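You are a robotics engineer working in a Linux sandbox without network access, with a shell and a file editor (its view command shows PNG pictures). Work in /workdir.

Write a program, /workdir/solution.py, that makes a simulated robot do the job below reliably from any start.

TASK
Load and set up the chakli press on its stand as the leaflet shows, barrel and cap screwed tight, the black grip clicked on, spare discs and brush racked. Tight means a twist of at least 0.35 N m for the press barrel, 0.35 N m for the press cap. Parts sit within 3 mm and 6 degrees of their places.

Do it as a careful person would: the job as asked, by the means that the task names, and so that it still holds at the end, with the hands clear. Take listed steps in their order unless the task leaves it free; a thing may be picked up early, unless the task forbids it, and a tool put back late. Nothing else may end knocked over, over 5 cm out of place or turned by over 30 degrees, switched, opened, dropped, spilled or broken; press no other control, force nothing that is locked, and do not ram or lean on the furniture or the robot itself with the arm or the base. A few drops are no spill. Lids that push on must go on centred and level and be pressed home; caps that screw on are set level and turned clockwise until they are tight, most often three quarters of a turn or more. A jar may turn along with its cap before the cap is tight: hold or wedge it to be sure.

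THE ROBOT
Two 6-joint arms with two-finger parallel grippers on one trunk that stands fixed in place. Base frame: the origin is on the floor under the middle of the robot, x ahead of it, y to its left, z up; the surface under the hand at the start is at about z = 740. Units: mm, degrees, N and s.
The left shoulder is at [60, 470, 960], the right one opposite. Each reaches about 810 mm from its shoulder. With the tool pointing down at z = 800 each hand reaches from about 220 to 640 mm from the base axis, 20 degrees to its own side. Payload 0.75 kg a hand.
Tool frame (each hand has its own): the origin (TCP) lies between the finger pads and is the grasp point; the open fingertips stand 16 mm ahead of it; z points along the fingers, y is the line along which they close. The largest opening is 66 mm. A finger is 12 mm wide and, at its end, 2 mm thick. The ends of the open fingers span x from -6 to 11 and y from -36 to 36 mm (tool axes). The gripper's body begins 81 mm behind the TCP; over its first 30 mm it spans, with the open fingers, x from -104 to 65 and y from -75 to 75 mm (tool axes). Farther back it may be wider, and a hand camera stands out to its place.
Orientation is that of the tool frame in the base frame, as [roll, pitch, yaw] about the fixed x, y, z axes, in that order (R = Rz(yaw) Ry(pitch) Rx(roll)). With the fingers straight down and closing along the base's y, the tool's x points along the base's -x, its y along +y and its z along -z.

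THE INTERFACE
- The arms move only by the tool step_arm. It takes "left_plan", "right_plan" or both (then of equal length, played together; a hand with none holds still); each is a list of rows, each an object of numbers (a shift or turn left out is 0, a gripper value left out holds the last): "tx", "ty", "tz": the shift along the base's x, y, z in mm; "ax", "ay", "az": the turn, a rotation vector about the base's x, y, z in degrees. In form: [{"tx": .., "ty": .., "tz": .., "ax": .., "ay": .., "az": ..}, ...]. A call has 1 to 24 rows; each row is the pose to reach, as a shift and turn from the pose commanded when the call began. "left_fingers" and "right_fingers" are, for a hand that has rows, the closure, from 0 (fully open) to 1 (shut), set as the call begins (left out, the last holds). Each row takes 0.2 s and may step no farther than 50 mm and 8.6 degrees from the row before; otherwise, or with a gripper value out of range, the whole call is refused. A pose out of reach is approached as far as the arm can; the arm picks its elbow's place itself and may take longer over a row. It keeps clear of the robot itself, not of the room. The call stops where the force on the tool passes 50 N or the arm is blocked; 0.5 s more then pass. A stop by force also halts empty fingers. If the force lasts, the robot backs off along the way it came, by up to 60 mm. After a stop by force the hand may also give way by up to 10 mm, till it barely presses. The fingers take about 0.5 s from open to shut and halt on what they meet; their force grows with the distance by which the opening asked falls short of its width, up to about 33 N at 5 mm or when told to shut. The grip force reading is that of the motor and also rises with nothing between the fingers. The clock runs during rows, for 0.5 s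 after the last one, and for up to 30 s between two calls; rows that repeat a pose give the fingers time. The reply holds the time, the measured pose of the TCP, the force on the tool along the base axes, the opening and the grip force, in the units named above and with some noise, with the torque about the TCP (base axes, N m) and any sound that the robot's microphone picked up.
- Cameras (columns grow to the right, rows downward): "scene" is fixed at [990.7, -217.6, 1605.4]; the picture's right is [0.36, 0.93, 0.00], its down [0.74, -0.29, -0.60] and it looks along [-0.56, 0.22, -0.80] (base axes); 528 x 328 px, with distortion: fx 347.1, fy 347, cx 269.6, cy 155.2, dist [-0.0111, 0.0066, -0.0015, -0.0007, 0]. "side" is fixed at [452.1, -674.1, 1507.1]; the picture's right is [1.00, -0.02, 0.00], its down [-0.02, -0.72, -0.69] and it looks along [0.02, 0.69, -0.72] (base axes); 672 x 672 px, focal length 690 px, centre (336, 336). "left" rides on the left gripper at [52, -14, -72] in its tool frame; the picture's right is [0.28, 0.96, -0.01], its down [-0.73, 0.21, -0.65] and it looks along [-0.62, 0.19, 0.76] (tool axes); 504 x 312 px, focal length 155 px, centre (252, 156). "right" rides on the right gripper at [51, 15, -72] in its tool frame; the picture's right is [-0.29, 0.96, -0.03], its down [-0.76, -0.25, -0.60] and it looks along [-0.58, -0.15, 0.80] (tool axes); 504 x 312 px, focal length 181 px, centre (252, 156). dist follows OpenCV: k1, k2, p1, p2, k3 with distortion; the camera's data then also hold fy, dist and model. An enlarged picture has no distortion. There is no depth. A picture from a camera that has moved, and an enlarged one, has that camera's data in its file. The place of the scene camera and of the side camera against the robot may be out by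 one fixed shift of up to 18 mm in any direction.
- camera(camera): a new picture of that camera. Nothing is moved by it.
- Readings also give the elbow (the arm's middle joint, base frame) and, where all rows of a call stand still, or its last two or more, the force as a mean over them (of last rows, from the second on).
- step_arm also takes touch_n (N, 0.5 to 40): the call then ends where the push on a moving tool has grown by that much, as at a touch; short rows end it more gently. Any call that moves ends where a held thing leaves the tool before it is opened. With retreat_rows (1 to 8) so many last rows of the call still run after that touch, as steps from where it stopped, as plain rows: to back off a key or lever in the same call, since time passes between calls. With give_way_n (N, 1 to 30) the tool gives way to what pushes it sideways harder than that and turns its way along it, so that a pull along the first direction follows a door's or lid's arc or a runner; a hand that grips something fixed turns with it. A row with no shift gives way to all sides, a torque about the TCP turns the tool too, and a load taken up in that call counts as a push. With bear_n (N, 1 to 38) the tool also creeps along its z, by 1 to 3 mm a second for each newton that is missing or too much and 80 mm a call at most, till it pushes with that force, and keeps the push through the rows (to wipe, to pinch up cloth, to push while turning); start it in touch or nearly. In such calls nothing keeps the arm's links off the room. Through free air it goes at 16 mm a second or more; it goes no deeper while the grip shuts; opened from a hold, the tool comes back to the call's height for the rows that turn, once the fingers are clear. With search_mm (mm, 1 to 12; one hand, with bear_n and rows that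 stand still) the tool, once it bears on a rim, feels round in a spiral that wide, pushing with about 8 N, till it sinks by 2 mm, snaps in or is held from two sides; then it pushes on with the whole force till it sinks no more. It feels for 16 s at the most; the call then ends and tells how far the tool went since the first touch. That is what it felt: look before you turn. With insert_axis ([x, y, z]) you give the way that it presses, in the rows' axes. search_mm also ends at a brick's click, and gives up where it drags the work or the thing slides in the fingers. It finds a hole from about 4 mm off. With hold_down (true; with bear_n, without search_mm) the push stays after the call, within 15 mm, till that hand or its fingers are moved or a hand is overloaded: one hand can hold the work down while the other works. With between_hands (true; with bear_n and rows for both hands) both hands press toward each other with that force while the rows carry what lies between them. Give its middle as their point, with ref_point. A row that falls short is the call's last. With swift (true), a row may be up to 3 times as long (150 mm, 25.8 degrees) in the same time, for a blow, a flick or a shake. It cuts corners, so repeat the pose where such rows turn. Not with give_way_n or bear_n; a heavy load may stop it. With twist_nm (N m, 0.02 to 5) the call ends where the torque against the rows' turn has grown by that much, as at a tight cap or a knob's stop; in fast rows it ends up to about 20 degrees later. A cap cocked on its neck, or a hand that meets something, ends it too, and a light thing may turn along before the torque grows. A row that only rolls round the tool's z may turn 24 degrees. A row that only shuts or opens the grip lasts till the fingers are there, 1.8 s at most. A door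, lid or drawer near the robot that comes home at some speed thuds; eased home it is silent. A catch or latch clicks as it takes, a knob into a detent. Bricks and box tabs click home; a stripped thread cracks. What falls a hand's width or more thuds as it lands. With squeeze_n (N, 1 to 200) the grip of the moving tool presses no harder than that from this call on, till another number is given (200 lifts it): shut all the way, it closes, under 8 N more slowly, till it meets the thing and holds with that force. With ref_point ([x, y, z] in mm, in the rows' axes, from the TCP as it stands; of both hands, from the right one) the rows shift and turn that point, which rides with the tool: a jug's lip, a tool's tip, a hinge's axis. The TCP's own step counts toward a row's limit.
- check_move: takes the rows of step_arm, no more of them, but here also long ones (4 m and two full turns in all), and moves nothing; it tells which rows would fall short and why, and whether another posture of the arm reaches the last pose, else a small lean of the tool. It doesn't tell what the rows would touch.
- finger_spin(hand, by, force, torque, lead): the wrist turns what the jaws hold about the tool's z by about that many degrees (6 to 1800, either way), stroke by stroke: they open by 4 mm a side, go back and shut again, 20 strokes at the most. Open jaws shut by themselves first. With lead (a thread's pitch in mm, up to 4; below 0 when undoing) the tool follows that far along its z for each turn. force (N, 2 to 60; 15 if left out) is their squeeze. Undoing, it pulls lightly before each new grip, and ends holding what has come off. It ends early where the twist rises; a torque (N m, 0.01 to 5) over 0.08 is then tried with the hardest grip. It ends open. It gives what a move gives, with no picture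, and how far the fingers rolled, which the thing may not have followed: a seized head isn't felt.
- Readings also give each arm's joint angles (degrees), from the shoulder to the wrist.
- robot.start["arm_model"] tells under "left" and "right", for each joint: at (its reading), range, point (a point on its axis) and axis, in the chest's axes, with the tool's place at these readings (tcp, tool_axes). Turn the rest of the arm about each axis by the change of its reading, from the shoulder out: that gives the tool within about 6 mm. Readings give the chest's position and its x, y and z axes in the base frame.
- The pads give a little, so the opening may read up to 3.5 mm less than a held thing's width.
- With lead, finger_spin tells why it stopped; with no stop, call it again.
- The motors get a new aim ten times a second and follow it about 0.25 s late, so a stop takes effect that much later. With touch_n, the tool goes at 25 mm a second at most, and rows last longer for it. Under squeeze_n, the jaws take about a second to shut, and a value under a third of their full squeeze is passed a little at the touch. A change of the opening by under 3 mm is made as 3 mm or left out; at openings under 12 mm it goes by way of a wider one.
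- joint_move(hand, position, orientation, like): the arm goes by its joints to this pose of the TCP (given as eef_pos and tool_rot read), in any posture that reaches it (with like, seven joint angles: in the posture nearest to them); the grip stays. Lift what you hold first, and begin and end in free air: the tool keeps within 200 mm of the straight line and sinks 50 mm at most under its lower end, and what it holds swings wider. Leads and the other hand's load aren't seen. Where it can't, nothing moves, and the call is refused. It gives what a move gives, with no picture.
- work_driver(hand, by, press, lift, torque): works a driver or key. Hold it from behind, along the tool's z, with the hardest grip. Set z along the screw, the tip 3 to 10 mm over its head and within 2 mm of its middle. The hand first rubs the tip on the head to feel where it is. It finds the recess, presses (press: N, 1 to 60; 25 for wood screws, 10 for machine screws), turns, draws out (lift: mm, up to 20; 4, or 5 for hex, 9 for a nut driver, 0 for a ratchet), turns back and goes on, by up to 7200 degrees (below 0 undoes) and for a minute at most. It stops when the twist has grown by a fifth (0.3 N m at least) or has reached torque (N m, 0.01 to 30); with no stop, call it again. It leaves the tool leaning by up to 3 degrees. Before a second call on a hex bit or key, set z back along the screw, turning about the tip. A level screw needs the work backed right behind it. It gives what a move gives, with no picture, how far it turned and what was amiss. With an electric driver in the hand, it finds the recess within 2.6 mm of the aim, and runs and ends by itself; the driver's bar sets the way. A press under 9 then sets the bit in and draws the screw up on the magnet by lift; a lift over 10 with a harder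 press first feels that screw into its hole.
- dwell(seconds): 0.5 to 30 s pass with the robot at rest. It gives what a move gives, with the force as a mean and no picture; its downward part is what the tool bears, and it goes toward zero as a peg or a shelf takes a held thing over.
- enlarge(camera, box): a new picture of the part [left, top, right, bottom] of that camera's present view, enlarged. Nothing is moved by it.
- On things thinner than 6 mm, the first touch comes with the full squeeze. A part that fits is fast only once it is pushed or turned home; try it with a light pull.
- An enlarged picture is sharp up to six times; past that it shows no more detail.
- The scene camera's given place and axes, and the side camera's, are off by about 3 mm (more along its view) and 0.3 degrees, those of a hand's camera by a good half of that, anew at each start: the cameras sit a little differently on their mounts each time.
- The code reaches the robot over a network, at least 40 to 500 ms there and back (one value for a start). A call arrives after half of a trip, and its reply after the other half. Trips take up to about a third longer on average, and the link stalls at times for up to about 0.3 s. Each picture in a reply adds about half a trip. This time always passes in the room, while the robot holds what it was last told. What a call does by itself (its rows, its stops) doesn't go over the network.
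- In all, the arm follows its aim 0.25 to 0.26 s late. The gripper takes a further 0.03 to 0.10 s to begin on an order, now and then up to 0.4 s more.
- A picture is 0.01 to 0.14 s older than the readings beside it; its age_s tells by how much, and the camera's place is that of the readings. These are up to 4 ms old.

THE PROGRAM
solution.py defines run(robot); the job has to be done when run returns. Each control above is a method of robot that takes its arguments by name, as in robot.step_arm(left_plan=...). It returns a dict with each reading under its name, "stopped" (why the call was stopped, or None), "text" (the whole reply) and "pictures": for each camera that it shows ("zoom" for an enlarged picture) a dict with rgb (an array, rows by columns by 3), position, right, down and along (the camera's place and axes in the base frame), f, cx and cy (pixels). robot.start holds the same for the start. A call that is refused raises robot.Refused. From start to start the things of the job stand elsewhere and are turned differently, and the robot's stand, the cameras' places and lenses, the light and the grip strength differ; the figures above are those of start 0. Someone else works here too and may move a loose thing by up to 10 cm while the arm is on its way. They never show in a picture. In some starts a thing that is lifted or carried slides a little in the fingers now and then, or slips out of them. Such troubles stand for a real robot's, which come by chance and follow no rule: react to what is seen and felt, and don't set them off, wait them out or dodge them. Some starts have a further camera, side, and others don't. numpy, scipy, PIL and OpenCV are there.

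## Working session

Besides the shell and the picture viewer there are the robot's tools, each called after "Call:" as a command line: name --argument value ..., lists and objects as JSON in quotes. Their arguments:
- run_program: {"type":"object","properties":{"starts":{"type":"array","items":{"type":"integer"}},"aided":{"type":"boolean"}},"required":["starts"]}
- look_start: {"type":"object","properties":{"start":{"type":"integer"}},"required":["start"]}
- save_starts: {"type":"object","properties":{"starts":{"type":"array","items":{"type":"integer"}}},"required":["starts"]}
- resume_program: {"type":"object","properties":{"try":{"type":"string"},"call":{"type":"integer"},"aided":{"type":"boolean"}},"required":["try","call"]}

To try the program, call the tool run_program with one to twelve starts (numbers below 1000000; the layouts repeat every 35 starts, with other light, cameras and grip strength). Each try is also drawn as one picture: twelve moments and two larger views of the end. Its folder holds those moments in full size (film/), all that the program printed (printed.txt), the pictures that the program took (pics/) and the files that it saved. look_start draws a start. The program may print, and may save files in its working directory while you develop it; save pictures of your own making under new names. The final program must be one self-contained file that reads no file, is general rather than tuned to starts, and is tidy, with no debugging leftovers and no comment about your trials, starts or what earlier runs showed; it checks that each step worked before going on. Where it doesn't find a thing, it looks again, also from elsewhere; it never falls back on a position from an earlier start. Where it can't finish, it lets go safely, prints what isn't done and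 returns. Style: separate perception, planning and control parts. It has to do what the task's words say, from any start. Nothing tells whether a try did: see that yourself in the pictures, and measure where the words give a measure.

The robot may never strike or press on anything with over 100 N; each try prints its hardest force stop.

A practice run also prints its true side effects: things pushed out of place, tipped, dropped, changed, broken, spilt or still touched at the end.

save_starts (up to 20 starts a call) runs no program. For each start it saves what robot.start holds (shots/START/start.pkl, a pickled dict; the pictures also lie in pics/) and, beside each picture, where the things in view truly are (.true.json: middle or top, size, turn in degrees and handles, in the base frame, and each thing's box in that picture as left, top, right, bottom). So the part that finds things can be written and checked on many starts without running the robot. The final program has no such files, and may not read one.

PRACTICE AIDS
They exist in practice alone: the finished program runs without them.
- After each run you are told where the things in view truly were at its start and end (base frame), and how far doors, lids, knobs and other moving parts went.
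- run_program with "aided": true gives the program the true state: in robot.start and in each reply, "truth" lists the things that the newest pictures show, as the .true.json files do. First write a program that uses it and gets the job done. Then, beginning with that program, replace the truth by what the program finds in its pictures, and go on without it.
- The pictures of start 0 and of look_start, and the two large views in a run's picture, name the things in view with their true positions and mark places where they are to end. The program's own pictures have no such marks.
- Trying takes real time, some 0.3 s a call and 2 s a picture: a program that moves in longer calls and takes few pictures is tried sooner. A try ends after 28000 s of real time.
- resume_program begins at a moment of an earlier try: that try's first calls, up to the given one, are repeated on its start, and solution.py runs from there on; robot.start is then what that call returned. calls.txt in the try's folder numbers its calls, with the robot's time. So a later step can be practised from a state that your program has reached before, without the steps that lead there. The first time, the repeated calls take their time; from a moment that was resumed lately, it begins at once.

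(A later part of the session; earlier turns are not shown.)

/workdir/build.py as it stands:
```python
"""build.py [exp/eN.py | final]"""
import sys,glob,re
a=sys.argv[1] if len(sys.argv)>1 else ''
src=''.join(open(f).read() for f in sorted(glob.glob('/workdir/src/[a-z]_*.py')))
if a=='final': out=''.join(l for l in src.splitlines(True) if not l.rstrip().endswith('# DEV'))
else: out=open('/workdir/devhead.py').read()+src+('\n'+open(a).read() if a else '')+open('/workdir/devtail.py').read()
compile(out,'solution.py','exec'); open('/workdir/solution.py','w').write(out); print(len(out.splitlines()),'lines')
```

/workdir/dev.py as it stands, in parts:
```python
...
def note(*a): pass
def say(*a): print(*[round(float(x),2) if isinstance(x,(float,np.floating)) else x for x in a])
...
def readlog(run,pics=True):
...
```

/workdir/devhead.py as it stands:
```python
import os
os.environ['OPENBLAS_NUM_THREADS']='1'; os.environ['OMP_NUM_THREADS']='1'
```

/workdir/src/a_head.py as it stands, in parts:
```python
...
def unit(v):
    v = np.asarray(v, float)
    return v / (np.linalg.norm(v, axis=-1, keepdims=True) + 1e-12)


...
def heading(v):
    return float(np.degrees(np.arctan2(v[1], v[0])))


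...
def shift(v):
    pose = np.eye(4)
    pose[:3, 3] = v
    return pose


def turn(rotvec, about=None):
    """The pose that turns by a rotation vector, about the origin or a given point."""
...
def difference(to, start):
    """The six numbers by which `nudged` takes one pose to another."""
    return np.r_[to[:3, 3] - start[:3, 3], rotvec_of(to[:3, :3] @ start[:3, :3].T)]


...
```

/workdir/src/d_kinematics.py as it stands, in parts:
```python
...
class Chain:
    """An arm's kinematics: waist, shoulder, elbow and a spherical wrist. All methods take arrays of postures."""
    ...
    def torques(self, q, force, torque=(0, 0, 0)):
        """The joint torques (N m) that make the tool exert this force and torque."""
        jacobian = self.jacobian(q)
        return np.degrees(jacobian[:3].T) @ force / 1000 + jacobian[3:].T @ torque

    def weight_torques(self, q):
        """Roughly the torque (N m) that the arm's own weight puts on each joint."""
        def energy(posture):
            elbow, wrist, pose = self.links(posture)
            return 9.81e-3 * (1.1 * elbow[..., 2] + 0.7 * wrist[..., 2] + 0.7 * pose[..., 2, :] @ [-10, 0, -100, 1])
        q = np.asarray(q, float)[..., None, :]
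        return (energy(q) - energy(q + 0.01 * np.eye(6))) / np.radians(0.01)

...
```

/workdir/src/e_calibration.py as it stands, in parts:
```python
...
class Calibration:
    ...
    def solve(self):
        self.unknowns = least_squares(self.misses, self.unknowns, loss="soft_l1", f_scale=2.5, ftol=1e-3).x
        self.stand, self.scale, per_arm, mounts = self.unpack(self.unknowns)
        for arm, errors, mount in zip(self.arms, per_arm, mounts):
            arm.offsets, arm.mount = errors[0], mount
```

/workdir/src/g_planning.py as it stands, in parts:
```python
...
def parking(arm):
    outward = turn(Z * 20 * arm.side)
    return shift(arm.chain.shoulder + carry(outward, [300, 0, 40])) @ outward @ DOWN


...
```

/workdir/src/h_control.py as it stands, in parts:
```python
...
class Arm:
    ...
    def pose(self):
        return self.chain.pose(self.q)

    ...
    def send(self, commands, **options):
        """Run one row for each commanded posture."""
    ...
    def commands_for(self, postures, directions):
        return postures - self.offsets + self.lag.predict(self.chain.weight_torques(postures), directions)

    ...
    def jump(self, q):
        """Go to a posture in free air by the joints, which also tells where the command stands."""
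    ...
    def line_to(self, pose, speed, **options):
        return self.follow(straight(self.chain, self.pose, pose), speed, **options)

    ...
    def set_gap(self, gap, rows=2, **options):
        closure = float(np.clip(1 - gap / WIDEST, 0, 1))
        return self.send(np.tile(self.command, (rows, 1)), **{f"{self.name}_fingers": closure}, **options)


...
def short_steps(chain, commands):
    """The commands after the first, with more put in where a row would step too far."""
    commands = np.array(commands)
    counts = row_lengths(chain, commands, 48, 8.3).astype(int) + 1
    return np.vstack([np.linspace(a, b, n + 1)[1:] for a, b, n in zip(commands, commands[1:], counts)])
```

```bash
cd /workdir && cat src/i_looking.py; grep -n "^def \|^class \|    def " src/a_head.py src/c_edges.py src/d_kinematics.py | cut -d: -f3- | cut -c1-150
```

```text
# ============================================================================ control: moving and looking

class Scout:
    """Moves the hands through free air and keeps the scene up to date with their cameras."""

    def __init__(self, robot):
        self.arms = [Arm(robot, name) for name in ("left", "right")]
        self.scene = self.planner = self.active = None

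    def travel(self, arm, goal, speed=200):
        """Bring a tool to a pose, with the other arm out of the way."""
        if self.active not in (None, arm):
            self.park()
        self.active = arm
        path = self.planner.route(arm, goal) if self.planner else np.linspace(arm.q, arm.chain.solve(goal), 20)
        arm.follow(path, speed)
        if not arm.command_known or length((arm.pose - goal)[:3, 3]) > 9:
            say("resync", arm.command_known, difference(arm.pose, goal))  # DEV
            arm.jump(path[-1])

    def park(self):
        if self.active:
            arm = self.active
            self.travel(arm, parking(arm))
            arm.jump(arm.chain.solve(parking(arm)))
            self.active = None

    def view_from(self, arm, pose, points=None, margin=0):
        self.travel(arm, pose)
        return arm.look(points, margin)

    def get_bearings(self):
        """Calibrate both arms on the stand, then find everything else."""
        for arm in self.arms:
            arm.jump(arm.chain.solve(parking(arm)))
        for _ in range(3):
            calibration = Calibration(self.arms)
            if all(self.calibrate(arm, calibration) for arm in self.arms):
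                break
        else:
            raise Stuck("the stand was not found")
        note("cal", calibration.stand, calibration.scale, {a.name: (a.offsets, a.mount) for a in self.arms})  # DEV
        views = self.survey()
        self.scene = Scene(calibration.stand, calibration.scale)
        self.scene.chart(views)
        self.planner = Planner(self.scene, self.arms)
        note("survey", None)  # DEV
        if not self.recognise(views):
            self.find_missing()
        self.scene.note_holders()
        note("scene", self.scene.boards, self.scene.edge, [p.pose for p in self.scene.parts])  # DEV

    def calibrate(self, arm, calibration):
        def add_view(point, distance, yaw, lean, margin):
            pose = viewpoint(arm, point, distance, yaw, lean)
            return pose is not None and calibration.add_stand(arm, self.view_from(arm, pose, point, margin))

        self.travel(arm, shift([480, arm.side * 400, 930]) @ DOWN)
        views = []
        for gap in (20, WIDEST):
            arm.set_gap(gap)
            views.append(arm.look(arm.pose[:3, 3], gap / 2 + 14))
        calibration.add_fingers(arm, views)
        for y, yaw in ((0, 40), (120, 0), (-120, 70)):
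            if calibration.stand is None:
                add_view(np.array([460, y, TABLE_ROUGHLY]), 380, yaw * arm.side, 0, 190)
        if calibration.stand is None:
            return False
        stations = [(400, 0, 40), (260, 0, 0), (240, 80, 0), (240, 155, 0), (230, 0, 30), (240, -80, 0), (240, -155, 0)]
        return sum(add_view(calibration.stand[:3, 3], *station, 115) for station in stations) >= 5

    def survey(self, yaw=0):
        """Pictures of the whole table from above."""
        views = []
        for arm in sorted(self.arms, key=lambda arm: arm is not self.active):
            for y, rows in ((140, (280, 400, 520, 640)), (420, (640, 520, 400, 280))):
                for x in rows:
                    spot = np.array([x, y * arm.side, TABLE_ROUGHLY + 20])
                    pose = viewpoint(arm, spot, 360, yaw - heading(spot - arm.chain.shoulder))
                    if pose is not None:
                        views.append(self.view_from(arm, pose, spot, 135))
        return views

    def views_of(self, point, distance, stations, margin):
        """Pictures of a point from several (yaw, lean), by the arm that is handier."""
        arm = min(self.arms, key=lambda arm: length(point - arm.chain.shoulder) - 120 * (arm is self.active))
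        poses = [viewpoint(arm, point, distance, *station) for station in stations]
        return [self.view_from(arm, pose, point, margin) for pose in poses if pose is not None]

    def recognise(self, views, **area):
        """Find missing parts in pictures, with a closer look at doubtful finds. Tells whether none is missing now."""
        scene = self.scene
        scene.mirages = []
        for _ in range(4):
            known_mirages = len(scene.mirages)
            for part in sorted(scene.recognise(views, **area), key=lambda part: part.centre[1]):
                close = self.views_of(part.centre, 220, [(0, 0), (70, 25)], 60)
                found = scene.refine(part, close, 8) if close else Match(part.pose)
                if found.good and self.scene.plausible(part, found.pose):
                    part.pose = part.settled(found.pose)
                else:
                    scene.mirages.append((part.kind, part.centre))
                    part.pose = None
            if len(scene.mirages) == known_mirages:
                break
        return all(part.pose is not None for part in scene.parts)

    def find_missing(self, near=None):
        """Search for the parts whose place is not known: round a point first, then all over the table."""
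        if near is not None:
            x, y = near[:2]
            views = [view for step in ((-70, 0), (0, 70), (70, 0), (0, -70)) for view in
                     self.views_of(np.array([x + step[0], y + step[1], self.scene.table + 20]), 330, [(0, 0)], 130)]
            if self.recognise(views, area=(x - 160, x + 160, y - 160, y + 160)):
                return
        for yaw in (40, -40):
            if self.recognise(self.survey(yaw)):
                return
        raise Stuck("not found: " + ", ".join(part.name for part in self.scene.parts if part.pose is None))

    def refind(self, part, near=None):
        near = part.centre if near is None else near
        part.pose, part.mounted = None, False
        self.find_missing(near)

    def see_stand(self, view, reach=0, hidden_by=()):
        """Bring the stand's pose up to date from a picture. Tells whether it showed there."""
        scene = self.scene
        blockers = [(part.shape, part.pose) for part in {*scene.neighbours(scene.stand), *hidden_by}]
        spread = max(2, reach)
        pose, fit = fit_in_view(view, scene.stand.shape, scene.stand.pose, [spread, spread, 1.5, 0, 0, spread / 2],
                                reach, blockers)
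        show("stand", [Contour(view, scene.stand.shape, inverse(view.pose) @ pose, [(s, inverse(view.pose) @ p, .8) for s, p in blockers])], f"{fit.score:.2f}")  # DEV
        say("  see stand", fit.score, fit.counts, fit.unknowns[[0, 1, 2, 5]])  # DEV
        if fit.score < 0.5 or fit.counts[0] < 50:
            return False
        scene.move_stand(pose)
        return True

    def refind_stand(self):
        scene = self.scene
        for station in ((0, 0), (70, 10), (-70, 10)):
            for view in self.views_of(scene.stand.pose[:3, 3], 380, [station], 190):
                if self.see_stand(view, 25):
                    return
                pose, fit = spot_stand(view)
                if fit.score > 0.6:
                    scene.move_stand(shift([*pose[:2, 3], scene.stand.pose[2, 3]]) @ turn(Z * heading(pose[:, 0])))
                    if self.see_stand(view, 25):
                        return
        raise Stuck("the stand was not found")
def unit(v):
def length(v):
def wrap(angle, period=360.0):
def heading(v):
def angle_between(a, b):
def shift(v):
def turn(rotvec, about=None):
def rotvec_of(pose):
def swing(a, b):
def motion(six):
def nudged(pose, six):
def difference(to, start):
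def inverse(pose):
def carry(pose, points):
def carry_all(poses, points):
def frame(origin, y_axis, z_axis):
def polygon(radius, z, corners=24, phase=0.0, centre=(0, 0)):
def rectangle(x0, x1, y0, y1, z):
class Hull:
    def __init__(self, *points):
    def scaled(self, scale):
    def distance(self, points):
    def crossing(self, points, rays, grow):
class Shape:
    def __init__(self, spacing=2.5):
    def line(self, a, b, dark=(0, 0, 0)):
    def loop(self, corners, dark=False):
    def circle(self, radius, z, centre=(0, 0), dark=False):
    def prism(self, base, height, hole=None):
    def lathe(self, profile, bore=0.0, centre=(0, 0), dark=False):
    def scaled(self, scale):
    def thinned(self, count):
    def corners(self):
    def hides(self, points, eye, grow=-0.12):
    def outline(self, eye):
    def distance(self, points):
def drilling(radius, z0, z1, centre=(0, 0)):
class View:
    def __init__(self, picture):
    def project(self, points):
    def contains(self, pixels, margin=2):
    def edges(self):
    def blocked(self):
    def clear(self, points, blockers=()):
def edge_map(rgb, blur=0.8):
def edge_belief(power):
class Contour:
    def __init__(self, view, shape, pose, blockers=()):
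    def __len__(self):
    def power(self, spots):
    def profile(self, reach):
    def candidates(self, reach, count=4):
    def support(self, tolerance=0.3):
class Sight:
    def contour(self, unknowns):
class Fit:
    def score(self):
def fit_edges(sights, sigmas, reaches, start=None):
def edge_equations(sight, x, free, sigmas, reach):
def orientation_bin(normals):
def orientation_maps(view, cell):
def slide(view, shape, pose, shifts, step):
def likely_shifts(view, shape, pose, reach, count, plane=None):
def vote(views, shape, pose, shifts, step, tile=120):
def summits(scores, apart, count):
def spin(axis, angles):
class Chain:
    def __init__(self, model, tcp):
    def links(self, q):
    def pose(self, q):
    def reach(self, bend):
    def within_reach(self, poses, bend=30):
    def solve(self, poses):
    def jacobian(self, q):
    def torques(self, q, force, torque=(0, 0, 0)):
    def weight_torques(self, q):
        def energy(posture):
    def strain(self, q):
```

```bash
cd /workdir && sed -n '/def solve/,$p' src/d_kinematics.py; cat > exp/k1.py <<'E'
import sys; sys.path.insert(0,'/workdir')
from dev import *
for run in sys.argv[1:]:
    rows={'left':[],'right':[]}; last=None
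    for n,k,r in readlog(run,False):
        if n=='start': ch={h:Chain(r['arm_model'][h],r[h+'_eef_pos']) for h in rows}
        if n!='note':
            if 'left_ft_force' in r: last=r
        elif k=='lag':
            h,q,d,lag=r[:4]; c=ch[h]
            rows[h].append((lag,c.torques(q,np.array(last[h+'_ft_force']),np.array(last[h+'_ft_torque'])),c.weight_torques(q)))
    for h,v in rows.items():
        L,T,W=(np.array(x) for x in zip(*v)); o=[]
        for j in range(6):
            A=np.c_[-L[:,j],W[:,j],np.ones(len(L))]; w=np.ones(len(L))
            for _ in range(10):
                x=np.linalg.lstsq(A*w[:,None],T[:,j]*w,rcond=None)[0]; e=T[:,j]-A@x; w=1/np.sqrt(1+(e/(2*np.median(abs(e))))**2)
            o.append(f"K{x[0]:.2f} w{x[1]:.2f} e{np.median(abs(e)):.2f}/{T[:,j].std():.2f}")
        print(run,h,' | '.join(o))
print(ch['left'].low,ch['left'].high)
E
python exp/k1.py 013_start33 013_start12
```

```text
    def solve(self, poses):
        """Joint angles for poses, elbow up and wrist bent forward; out of reach the elbow comes out straight."""
        x, y, z = np.moveaxis(poses[..., :3, 3] - self.hand * poses[..., :3, 2] - self.shoulder, -1, 0)
        a, b = self.upper, self.fore
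        bend = np.arccos(np.clip((x * x + y * y + z * z - a * a - b * b) / (2 * a * b), -1, 1))
        rise = np.arctan2(np.hypot(x, y), z) - np.arctan2(b * np.sin(bend), a + b * np.cos(bend))
        waist, rise, bend = np.degrees([-np.arctan2(y, x), rise, bend])
        m = (spin(2, -waist) @ spin(1, rise + bend)).swapaxes(-1, -2) @ poses[..., :3, :3]
        wrist = np.degrees([-np.arctan2(m[..., 1, 2], m[..., 0, 2]), np.arccos(np.clip(m[..., 2, 2], -1, 1)),
                            -np.arctan2(m[..., 2, 1], -m[..., 2, 0])])
        return np.stack([waist, rise - self.crank, bend + self.crank, *wrist], axis=-1)

    def jacobian(self, q):
        """The TCP's shift (mm) and turn (degrees) for one degree of each joint."""
        here, *moved = self.pose(q + 0.01 * np.eye(7, 6, -1))
        return np.array([difference(pose, here) for pose in moved]).T / 0.01

    def torques(self, q, force, torque=(0, 0, 0)):
        """The joint torques (N m) that make the tool exert this force and torque."""
        jacobian = self.jacobian(q)
        return np.degrees(jacobian[:3].T) @ force / 1000 + jacobian[3:].T @ torque

    def weight_torques(self, q):
        """Roughly the torque (N m) that the arm's own weight puts on each joint."""
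        def energy(posture):
            elbow, wrist, pose = self.links(posture)
            return 9.81e-3 * (1.1 * elbow[..., 2] + 0.7 * wrist[..., 2] + 0.7 * pose[..., 2, :] @ [-10, 0, -100, 1])
        q = np.asarray(q, float)[..., None, :]
        return (energy(q) - energy(q + 0.01 * np.eye(6))) / np.radians(0.01)

    def strain(self, q):
        """How awkward postures are: near a joint's end, a straight elbow or a straight wrist. Endless if too near."""
        room = np.minimum(q - self.low, self.high - q).min(axis=-1)
        bend, wrist = q[..., 2] - self.crank, q[..., 4]
        fold = 112 - 14 * (np.abs(q[..., 5]) > 110) - wrist
        cost = (np.maximum(50 - bend, 0) / 18) ** 2 + (np.maximum(45 - wrist, 0) / 18) ** 2
        cost += (np.maximum(25 - room, 0) / 18) ** 2 + (q[..., 3] / 150) ** 2 + (q[..., 5] / 350) ** 2
        return np.where((room > 7) & (bend > 22) & (wrist > 19) & (fold > 0), cost, np.inf)
013_start33 left K0.06 w-24286833697.36 e0.18/0.44 | K0.89 w-0.04 e0.81/1.96 | K2.25 w-0.57 e1.02/1.96 | K0.03 w0.56 e0.10/0.18 | K0.14 w-2.31 e0.90/1.27 | K0.00 w-1.11 e0.02/0.03
013_start33 right K0.58 w-2998445964.07 e0.18/0.30 | K2.22 w-0.33 e0.96/2.90 | K3.39 w-0.42 e0.94/2.11 | K0.09 w0.04 e0.10/0.16 | K0.04 w-2.09 e1.20/1.43 | K0.08 w0.20 e0.02/0.09
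013_start12 left K0.49 w-3143937743.24 e0.14/0.34 | K0.84 w-0.02 e0.74/1.80 | K3.29 w-0.33 e0.71/1.80 | K0.01 w0.08 e0.07/0.16 | K0.50 w-1.55 e0.75/1.25 | K0.00 w0.76 e0.02/0.03
013_start12 right K1.16 w-3265344345.01 e0.19/0.50 | K2.42 w-0.36 e0.88/3.07 | K3.92 w-1.28 e0.93/1.92 | K0.19 w0.19 e0.08/0.17 | K1.19 w-2.68 e0.86/1.13 | K0.12 w0.42 e0.02/0.10
[-175. -104.    2. -175. -105. -175.] [175.  70. 178. 175. 126. 175.]
```

```bash
cd /workdir && cat > exp/e8.py <<'E'
def run(robot):
    c=np.array([t for t in robot.start['truth'] if 'stand' in t['name']][0]['centre'])
    arms=[Arm(robot,n) for n in ('left','right')]
    for a in arms: a.jump(a.chain.solve(parking(a)))
    STIFFNESS[:]=[.6,2.5,2.5,.5,1,.17]
    for a in arms:
      for lean in (0,30):
        a.set_gap(0)
        T=shift(c+Z*19)@turn(Z*heading(c-a.chain.shoulder))@turn(unit(X-Y)*lean)@DOWN
        a.jump(a.chain.solve(shift(Z*60)@T)); a.line_to(shift(-Z*3)@T,20,push=-Z*3)
        q0=a.q; base=a.commands_for(q0,np.zeros(6)); R=turn(Z*heading(c-a.chain.shoulder))[:3,:3]
        for f in (5,10,15,20,25,30,25,20,15,10,5):
            cmd=base+a.chain.torques(q0,-Z*f*(1 if not lean else .6))/STIFFNESS
            a.send(short_steps(a.chain,[a.command,(a.command+cmd)/2,cmd,cmd,cmd,cmd]))
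            note('k',a.name,lean,f,a.q,a.command-a.measured,a.force,a.torque)
            say(a.name,lean,f,a.force@R,difference(a.pose,a.chain.pose(q0)).reshape(2,3).dot(R).ravel())
        a.line_to(shift(Z*60)@T,60)
      a.jump(a.chain.solve(parking(a)))
E
python build.py exp/e8.py; cat > exp/k2.py <<'E'
import sys; sys.path.insert(0,'/workdir')
from dev import *
for run in sys.argv[1:]:
    rows={}
    for n,k,r in readlog(run,False):
        if n=='start': ch={h:Chain(r['arm_model'][h],r[h+'_eef_pos']) for h in ('left','right')}
        if n=='note' and k=='k':
            h,lean,f,q,lag,F,M=r; c=ch[h]; P=c.pose(q)
            rows.setdefault((h,lean),[]).append((lag,c.torques(q,-F,np.cross(P[:3,:3]@[4,0,16],-F)/1000)))
    for key,v in rows.items():
        L,T=(np.array(x) for x in zip(*v))
        print(run,key,' | '.join(f"{np.polyfit(L[:,j],T[:,j],1)[0]:.2f} r{np.corrcoef(L[:,j],T[:,j])[0,1]:.2f} ({np.ptp(T[:,j]):.1f})" for j in range(6)))
E
```

```text
2097 lines
```

Call:
run_program --starts '[12]' --aided true

```text
start 12: the program ran to its end; ended at 94 s after 42 calls; force stops 1, the hardest at 63 N; side effects: the hand isn't clear of press stand; picture: runs/024_start12/film.png
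truly, at the start (base frame, mm): press stand middle [391.0, -2.0, 764.0], turned -15.0 degrees; steel press disc middle [375.0, -305.0, 775.0], turned 98.0 degrees; steel press disc middle [404.0, -301.0, 775.0], turned 98.0 degrees; steel press disc middle [432.0, -298.0, 775.0], turned 98.0 degrees; steel press disc middle [461.0, -294.0, 775.0], turned 98.0 degrees; steel press disc middle [490.0, -290.0, 775.0], turned 98.0 degrees; steel press disc middle [518.0, -286.0, 775.0], turned 98.0 degrees; six sided press ring middle [515.0, 289.0, 763.0], turned -69.0 degrees; brass star disc middle [331.0, -221.0, 764.0], turned -70.0 degrees; dough roll middle [576.0, 410.0, 770.0], turned -17.0 degrees; press plunger middle [393.0, 421.0, 797.0], turned 74.0 degrees; steel wing grip middle [327.0, 306.0, 765.0], turned 85.0 degrees; blue disc brush middle [473.0, -211.0, 795.0], turned 55.0 degrees; press barrel middle [482.0, 381.0, 780.0], turned -129.0 degrees; press cap middle [454.0, 230.0, 768.0], turned -150.0 degrees; black palm grip middle [408.0, -184.0, 767.0], turned 133.0 degrees
truly, at the end (base frame, mm): press stand middle [391.0, -2.0, 764.0], turned -15.0 degrees; steel press disc middle [375.0, -305.0, 775.0], turned 98.0 degrees; steel press disc middle [404.0, -301.0, 775.0], turned 98.0 degrees; steel press disc middle [432.0, -298.0, 775.0], turned 98.0 degrees; steel press disc middle [461.0, -294.0, 775.0], turned 98.0 degrees; steel press disc middle [490.0, -290.0, 775.0], turned 98.0 degrees; steel press disc middle [518.0, -286.0, 775.0], turned 98.0 degrees; six sided press ring middle [515.0, 289.0, 763.0], turned -69.0 degrees; brass star disc middle [331.0, -221.0, 764.0], turned -70.0 degrees; dough roll middle [576.0, 410.0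, 770.0], turned -17.0 degrees; press plunger middle [393.0, 421.0, 797.0], turned 74.0 degrees; steel wing grip middle [327.0, 306.0, 765.0], turned 85.0 degrees; blue disc brush middle [473.0, -211.0, 795.0], turned 55.0 degrees; press barrel middle [482.0, 381.0, 780.0], turned -129.0 degrees; press cap middle [454.0, 230.0, 768.0], turned -150.0 degrees; black palm grip middle [408.0, -184.0, 767.0], turned 133.0 degrees
CRASH  line 1498, in send
    raise Mishap(f"the {self.name} arm was stopped: {reply['stopped']}")
<run_path>.Mishap: the right arm was stopped: stopped in row 3 (right hand): the force on the tool passed its limit at 63 N (the readings are from after the stop); the commanded pose is now the measured one
```

```bash
cd /workdir && python exp/k2.py 024_start12; ./lg 024_start12 | grep "right\|STOP" | cut -c1-100
```

```text
024_start12 ('left', 0) -0.92 r-0.16 (0.6) | 3.98 r0.97 (24.7) | 4.84 r0.90 (14.2) | 0.33 r0.36 (0.3) | -1.38 r-0.16 (4.1) | -0.02 r-0.59 (0.0)
024_start12 ('left', 30) 1.03 r0.11 (1.2) | 3.68 r0.99 (13.2) | 4.55 r0.96 (8.8) | 1.00 r0.97 (1.9) | 1.50 r0.53 (1.8) | 0.02 r0.40 (0.0)
024_start12 ('right', 0) 0.90 r0.06 (0.6) | 5.31 r0.98 (26.5) | 7.42 r0.94 (16.7) | 7.23 r0.53 (0.2) | 8.78 r0.48 (3.6) | 0.00 r0.09 (0.0)
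37 right 0 5 [-5.4 -0.51 6.1] [-0.3 -0.0 0.1 -0. -0.0 -0.]
38 right 0 10 [6.62 0.5 16.8] [-0.4 0.0 0.0 0. -0.0 0.]
39 right 0 15 [-5.52 0.0 22.9] [-0.4 0.1 0.0 0. -0.1 0.0]
40 right 0 20 [3.19 0.1 34.4] [-0.3 0.2 0.0 0.0 -0.1 0.0]
41 right 0 25 [11.74 -0.1 46.9] [-0.3 0.3 -0.0 -0.0 -0.1 0.1]
42 STOPPED step_arm stopped in row 3 (right hand): the force on the tool passed its limit at 63 N (t
<run_path>.Mishap: the right arm was stopped: stopped in row 3 (right hand): the force on the tool p
```

```bash
cd /workdir && ./lg 024_start12 | grep "left" | cut -c1-80; python - <<'E'
import sys; sys.path.insert(0,'/workdir')
from dev import *
for n,k,r in readlog('024_start12',False):
    if n=='start': ch={h:Chain(r['arm_model'][h],r[h+'_eef_pos']) for h in ('left','right')}
    if n=='note' and k=='k' and r[1]==0:
        h,lean,f,q,lag,F,M=r; print(h[0],f,lag[[1,2,4]].round(2),ch[h].torques(q,-F)[[1,2,4]].round(1))
E
```

```text
6 left 0 5 [-6.67 -0.4 7.8] [-0.0 -0.0 -0.0 -0. 0.0 -0.]
7 left 0 10 [-0.65 -0.4 15.8] [-0.0 -0.0 -0.0 -0. 0.0 -0.]
8 left 0 15 [4.42 0.5 23.8] [0. 0.0 -0.1 0. -0.0 0.]
9 left 0 20 [5.82 -0.4 34.6] [0.0 0.1 -0.2 -0.1 -0.0 -0.0]
10 left 0 25 [-6.86 -0.2 40.4] [-0.0 0.0 -0.2 -0.1 -0.0 0.0]
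11 left 0 30 [3.24 -0.4 45.9] [0.0 0.1 -0.2 -0.2 -0.0 0.0]
12 left 0 25 [-8.96 -0.0 40.8] [-0.0 0.1 -0.2 -0.2 -0.0 0.0]
13 left 0 20 [4.64 0.1 32.5] [-0.0 0.0 -0.1 -0.1 0.0 0.0]
14 left 0 15 [9.81 0.5 27.3] [-0.0 0.1 -0.0 -0.0 0.1 0.0]
15 left 0 10 [1. 0.03 17.2] [-0.0 0.0 -0.1 -0.1 0.1 0.0]
16 left 0 5 [-6.32 0.0 5.8] [-0.1 0. 0.0 -0.0 0.1 0.0]
21 left 30 5 [0.21 -0.3 6.5] [-0.0 -0.1 0.1 -0.1 0.0 0.0]
22 left 30 10 [2.42 0.1 11.1] [-0.1 -0.1 0.1 -0.0 -0.0 -0.2]
23 left 30 15 [4.73 0.4 13.3] [-0.2 -0.1 0.1 -0.1 -0.0 -0.0]
24 left 30 20 [0.92 1.3 17.8] [-0.2 -0.0 0. -0.1 0.1 -0.3]
25 left 30 25 [3.26 0.6 23.] [-0.2 0.0 0.0 -0.2 0.1 -0.2]
26 left 30 30 [8.16 0.1 25.9] [-0.2 0.0 -0.0 -0.2 0.1 -0.2]
27 left 30 25 [6.17 -0.7 23.4] [-0.2 0.0 -0.0 -0.2 0.1 -0.2]
28 left 30 20 [0.72 1.2 18.2] [-0.2 0.0 0.0 -0.2 0.1 -0.2]
29 left 30 15 [5.65 -0.3 13.2] [-0.1 0.0 -0.0 -0.2 0.1 -0.0]
30 left 30 10 [1. 0.03 9.3] [-0.1 0.0 0.0 -0.1 0.1 -0.1]
31 left 30 5 [3.1 -0.46 4.5] [-0.4 0.0 0.0 -0.0 0.3 -0.2]
l 5 [-0.29  0.16 -0.05] [ 3.3  0.4 -1.3]
l 10 [ 0.86  0.73 -0.06] [ 9.   4.3 -0.2]
l 15 [2.04 1.22 0.04] [14.5  8.1  0.8]
l 20 [3.18 1.8  0.04] [20.9 11.6  1.1]
l 25 [4.36 2.32 0.07] [22.   9.7 -1.4]
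l 30 [5.52 2.86 0.1 ] [27.  14.1  0.6]
l 25 [4.36 2.32 0.07] [21.8  9.2 -1.9]
l 20 [ 3.15  1.88 -0.07] [19.5 10.6  0.9]
l 15 [ 1.9   1.52 -0.26] [17.4 10.6  1.9]
l 10 [ 0.72  1.   -0.31] [10.1  5.2  0.2]
l 5 [-0.4   0.39 -0.3 ] [ 2.2 -0.1 -1.3]
r 5 [-0.12 -0.15  0.17] [ 2.5  0.2 -1.1]
r 10 [1.04 0.36 0.19] [10.8  6.7  1.3]
r 15 [2.24 0.83 0.27] [12.1  4.9 -1.2]
r 20 [3.4  1.35 0.33] [20.2 10.7  0.6]
r 25 [4.56 1.88 0.36] [28.9 16.7  2.2]
```

```bash
cd /workdir
cat > solution.py <<'E'
def run(robot):
    def T(r,w): return [t for t in r['truth'] if w in t['name']][0]['yaw']
    def S(r): return f"{r['right_tool_rot'][2]:.1f}:{r['right_ft_torque'][2]:.2f}/c{T(r,'cap')-T(r,'barrel'):.0f}b{T(r,'barrel')-T(r,'press ring'):.0f}w{T(r,'wing')-T(r,'barrel'):.0f}"
    print(*[S(robot.dwell(seconds=t)) for t in (1,2,5,10,20,30,30)])
E
```

```text
(no output)
```

Call:
resume_program --try "013_start33" --call 567 --aided true

```text
start 33: the program ran to its end; ended at 1061 s after 7 calls; force stops 0; side effects: press top is still touched; picture: runs/025_start33/film.png
truly, at the start (base frame, mm): press stand middle [377.0, 43.0, 761.0], turned -4.0 degrees; steel press disc middle [384.0, -268.0, 773.0], turned 95.0 degrees; steel press disc middle [414.0, -265.0, 773.0], turned 95.0 degrees; steel press disc middle [444.0, -262.0, 773.0], turned 95.0 degrees; steel press disc middle [474.0, -260.0, 773.0], turned 95.0 degrees; steel press disc middle [504.0, -257.0, 773.0], turned 95.0 degrees; steel press disc middle [534.0, -254.0, 773.0], turned 95.0 degrees; six sided press ring middle [544.0, 175.0, 760.0], turned 4.0 degrees; brass star disc middle [333.0, -175.0, 760.0], turned -81.0 degrees; dough roll middle [278.0, 199.0, 767.0], turned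 -64.0 degrees; press plunger middle [540.0, 261.0, 795.0], turned 124.0 degrees; steel wing grip middle [362.0, 322.0, 762.0], turned 72.0 degrees; blue disc brush middle [494.0, -176.0, 793.0], turned -129.0 degrees; press barrel middle [588.0, 404.0, 773.0], turned 78.0 degrees; press cap middle [451.0, 236.0, 765.0], turned 81.0 degrees; black palm grip middle [415.0, -193.0, 764.0], turned -125.0 degrees
truly, at the end (base frame, mm): press stand middle [349.0, -4.0, 761.0], turned -5.0 degrees; steel press disc middle [384.0, -268.0, 773.0], turned 95.0 degrees; steel press disc middle [414.0, -265.0, 773.0], turned 95.0 degrees; steel press disc middle [444.0, -262.0, 773.0], turned 95.0 degrees; steel press disc middle [474.0, -260.0, 773.0], turned 95.0 degrees; steel press disc middle [504.0, -257.0, 773.0], turned 95.0 degrees; steel press disc middle [534.0, -254.0, 773.0], turned 95.0 degrees; six sided press ring middle [346.0, -34.0, 766.0], turned -67.0 degrees; press plunger middle [347.0, -34.0, 869.0], turned 51.0 degrees; steel wing grip middle [346.0, -34.0, 839.0], turned -18.0 degrees; blue disc brush middle [494.0, -176.0, 793.0], turned -129.0 degrees; press barrel middle [346.0, -34.0, 810.0], turned 23.0 degrees; press cap middle [346.0, -34.0, 856.0], turned -39.0 degrees; black palm grip middle [415.0, -193.0, 764.0], turned -125.0 degrees; press disc board middle [426.0, -231.0, 754.0], turned -85.0 degrees; press parts board middle [462.0, 297.0, 748.0], turned -101.0 degrees
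-146.6:0.59/c-61b92w-40 -147.3:0.48/c-60b91w-40 -148.2:0.37/c-61b91w-41 -149.0:0.24/c-61b90w-41 -149.4:0.20/c-61b90w-41 -149.6:0.14/c-61b90w-41 -149.7:0.12/c-62b90w-41
```

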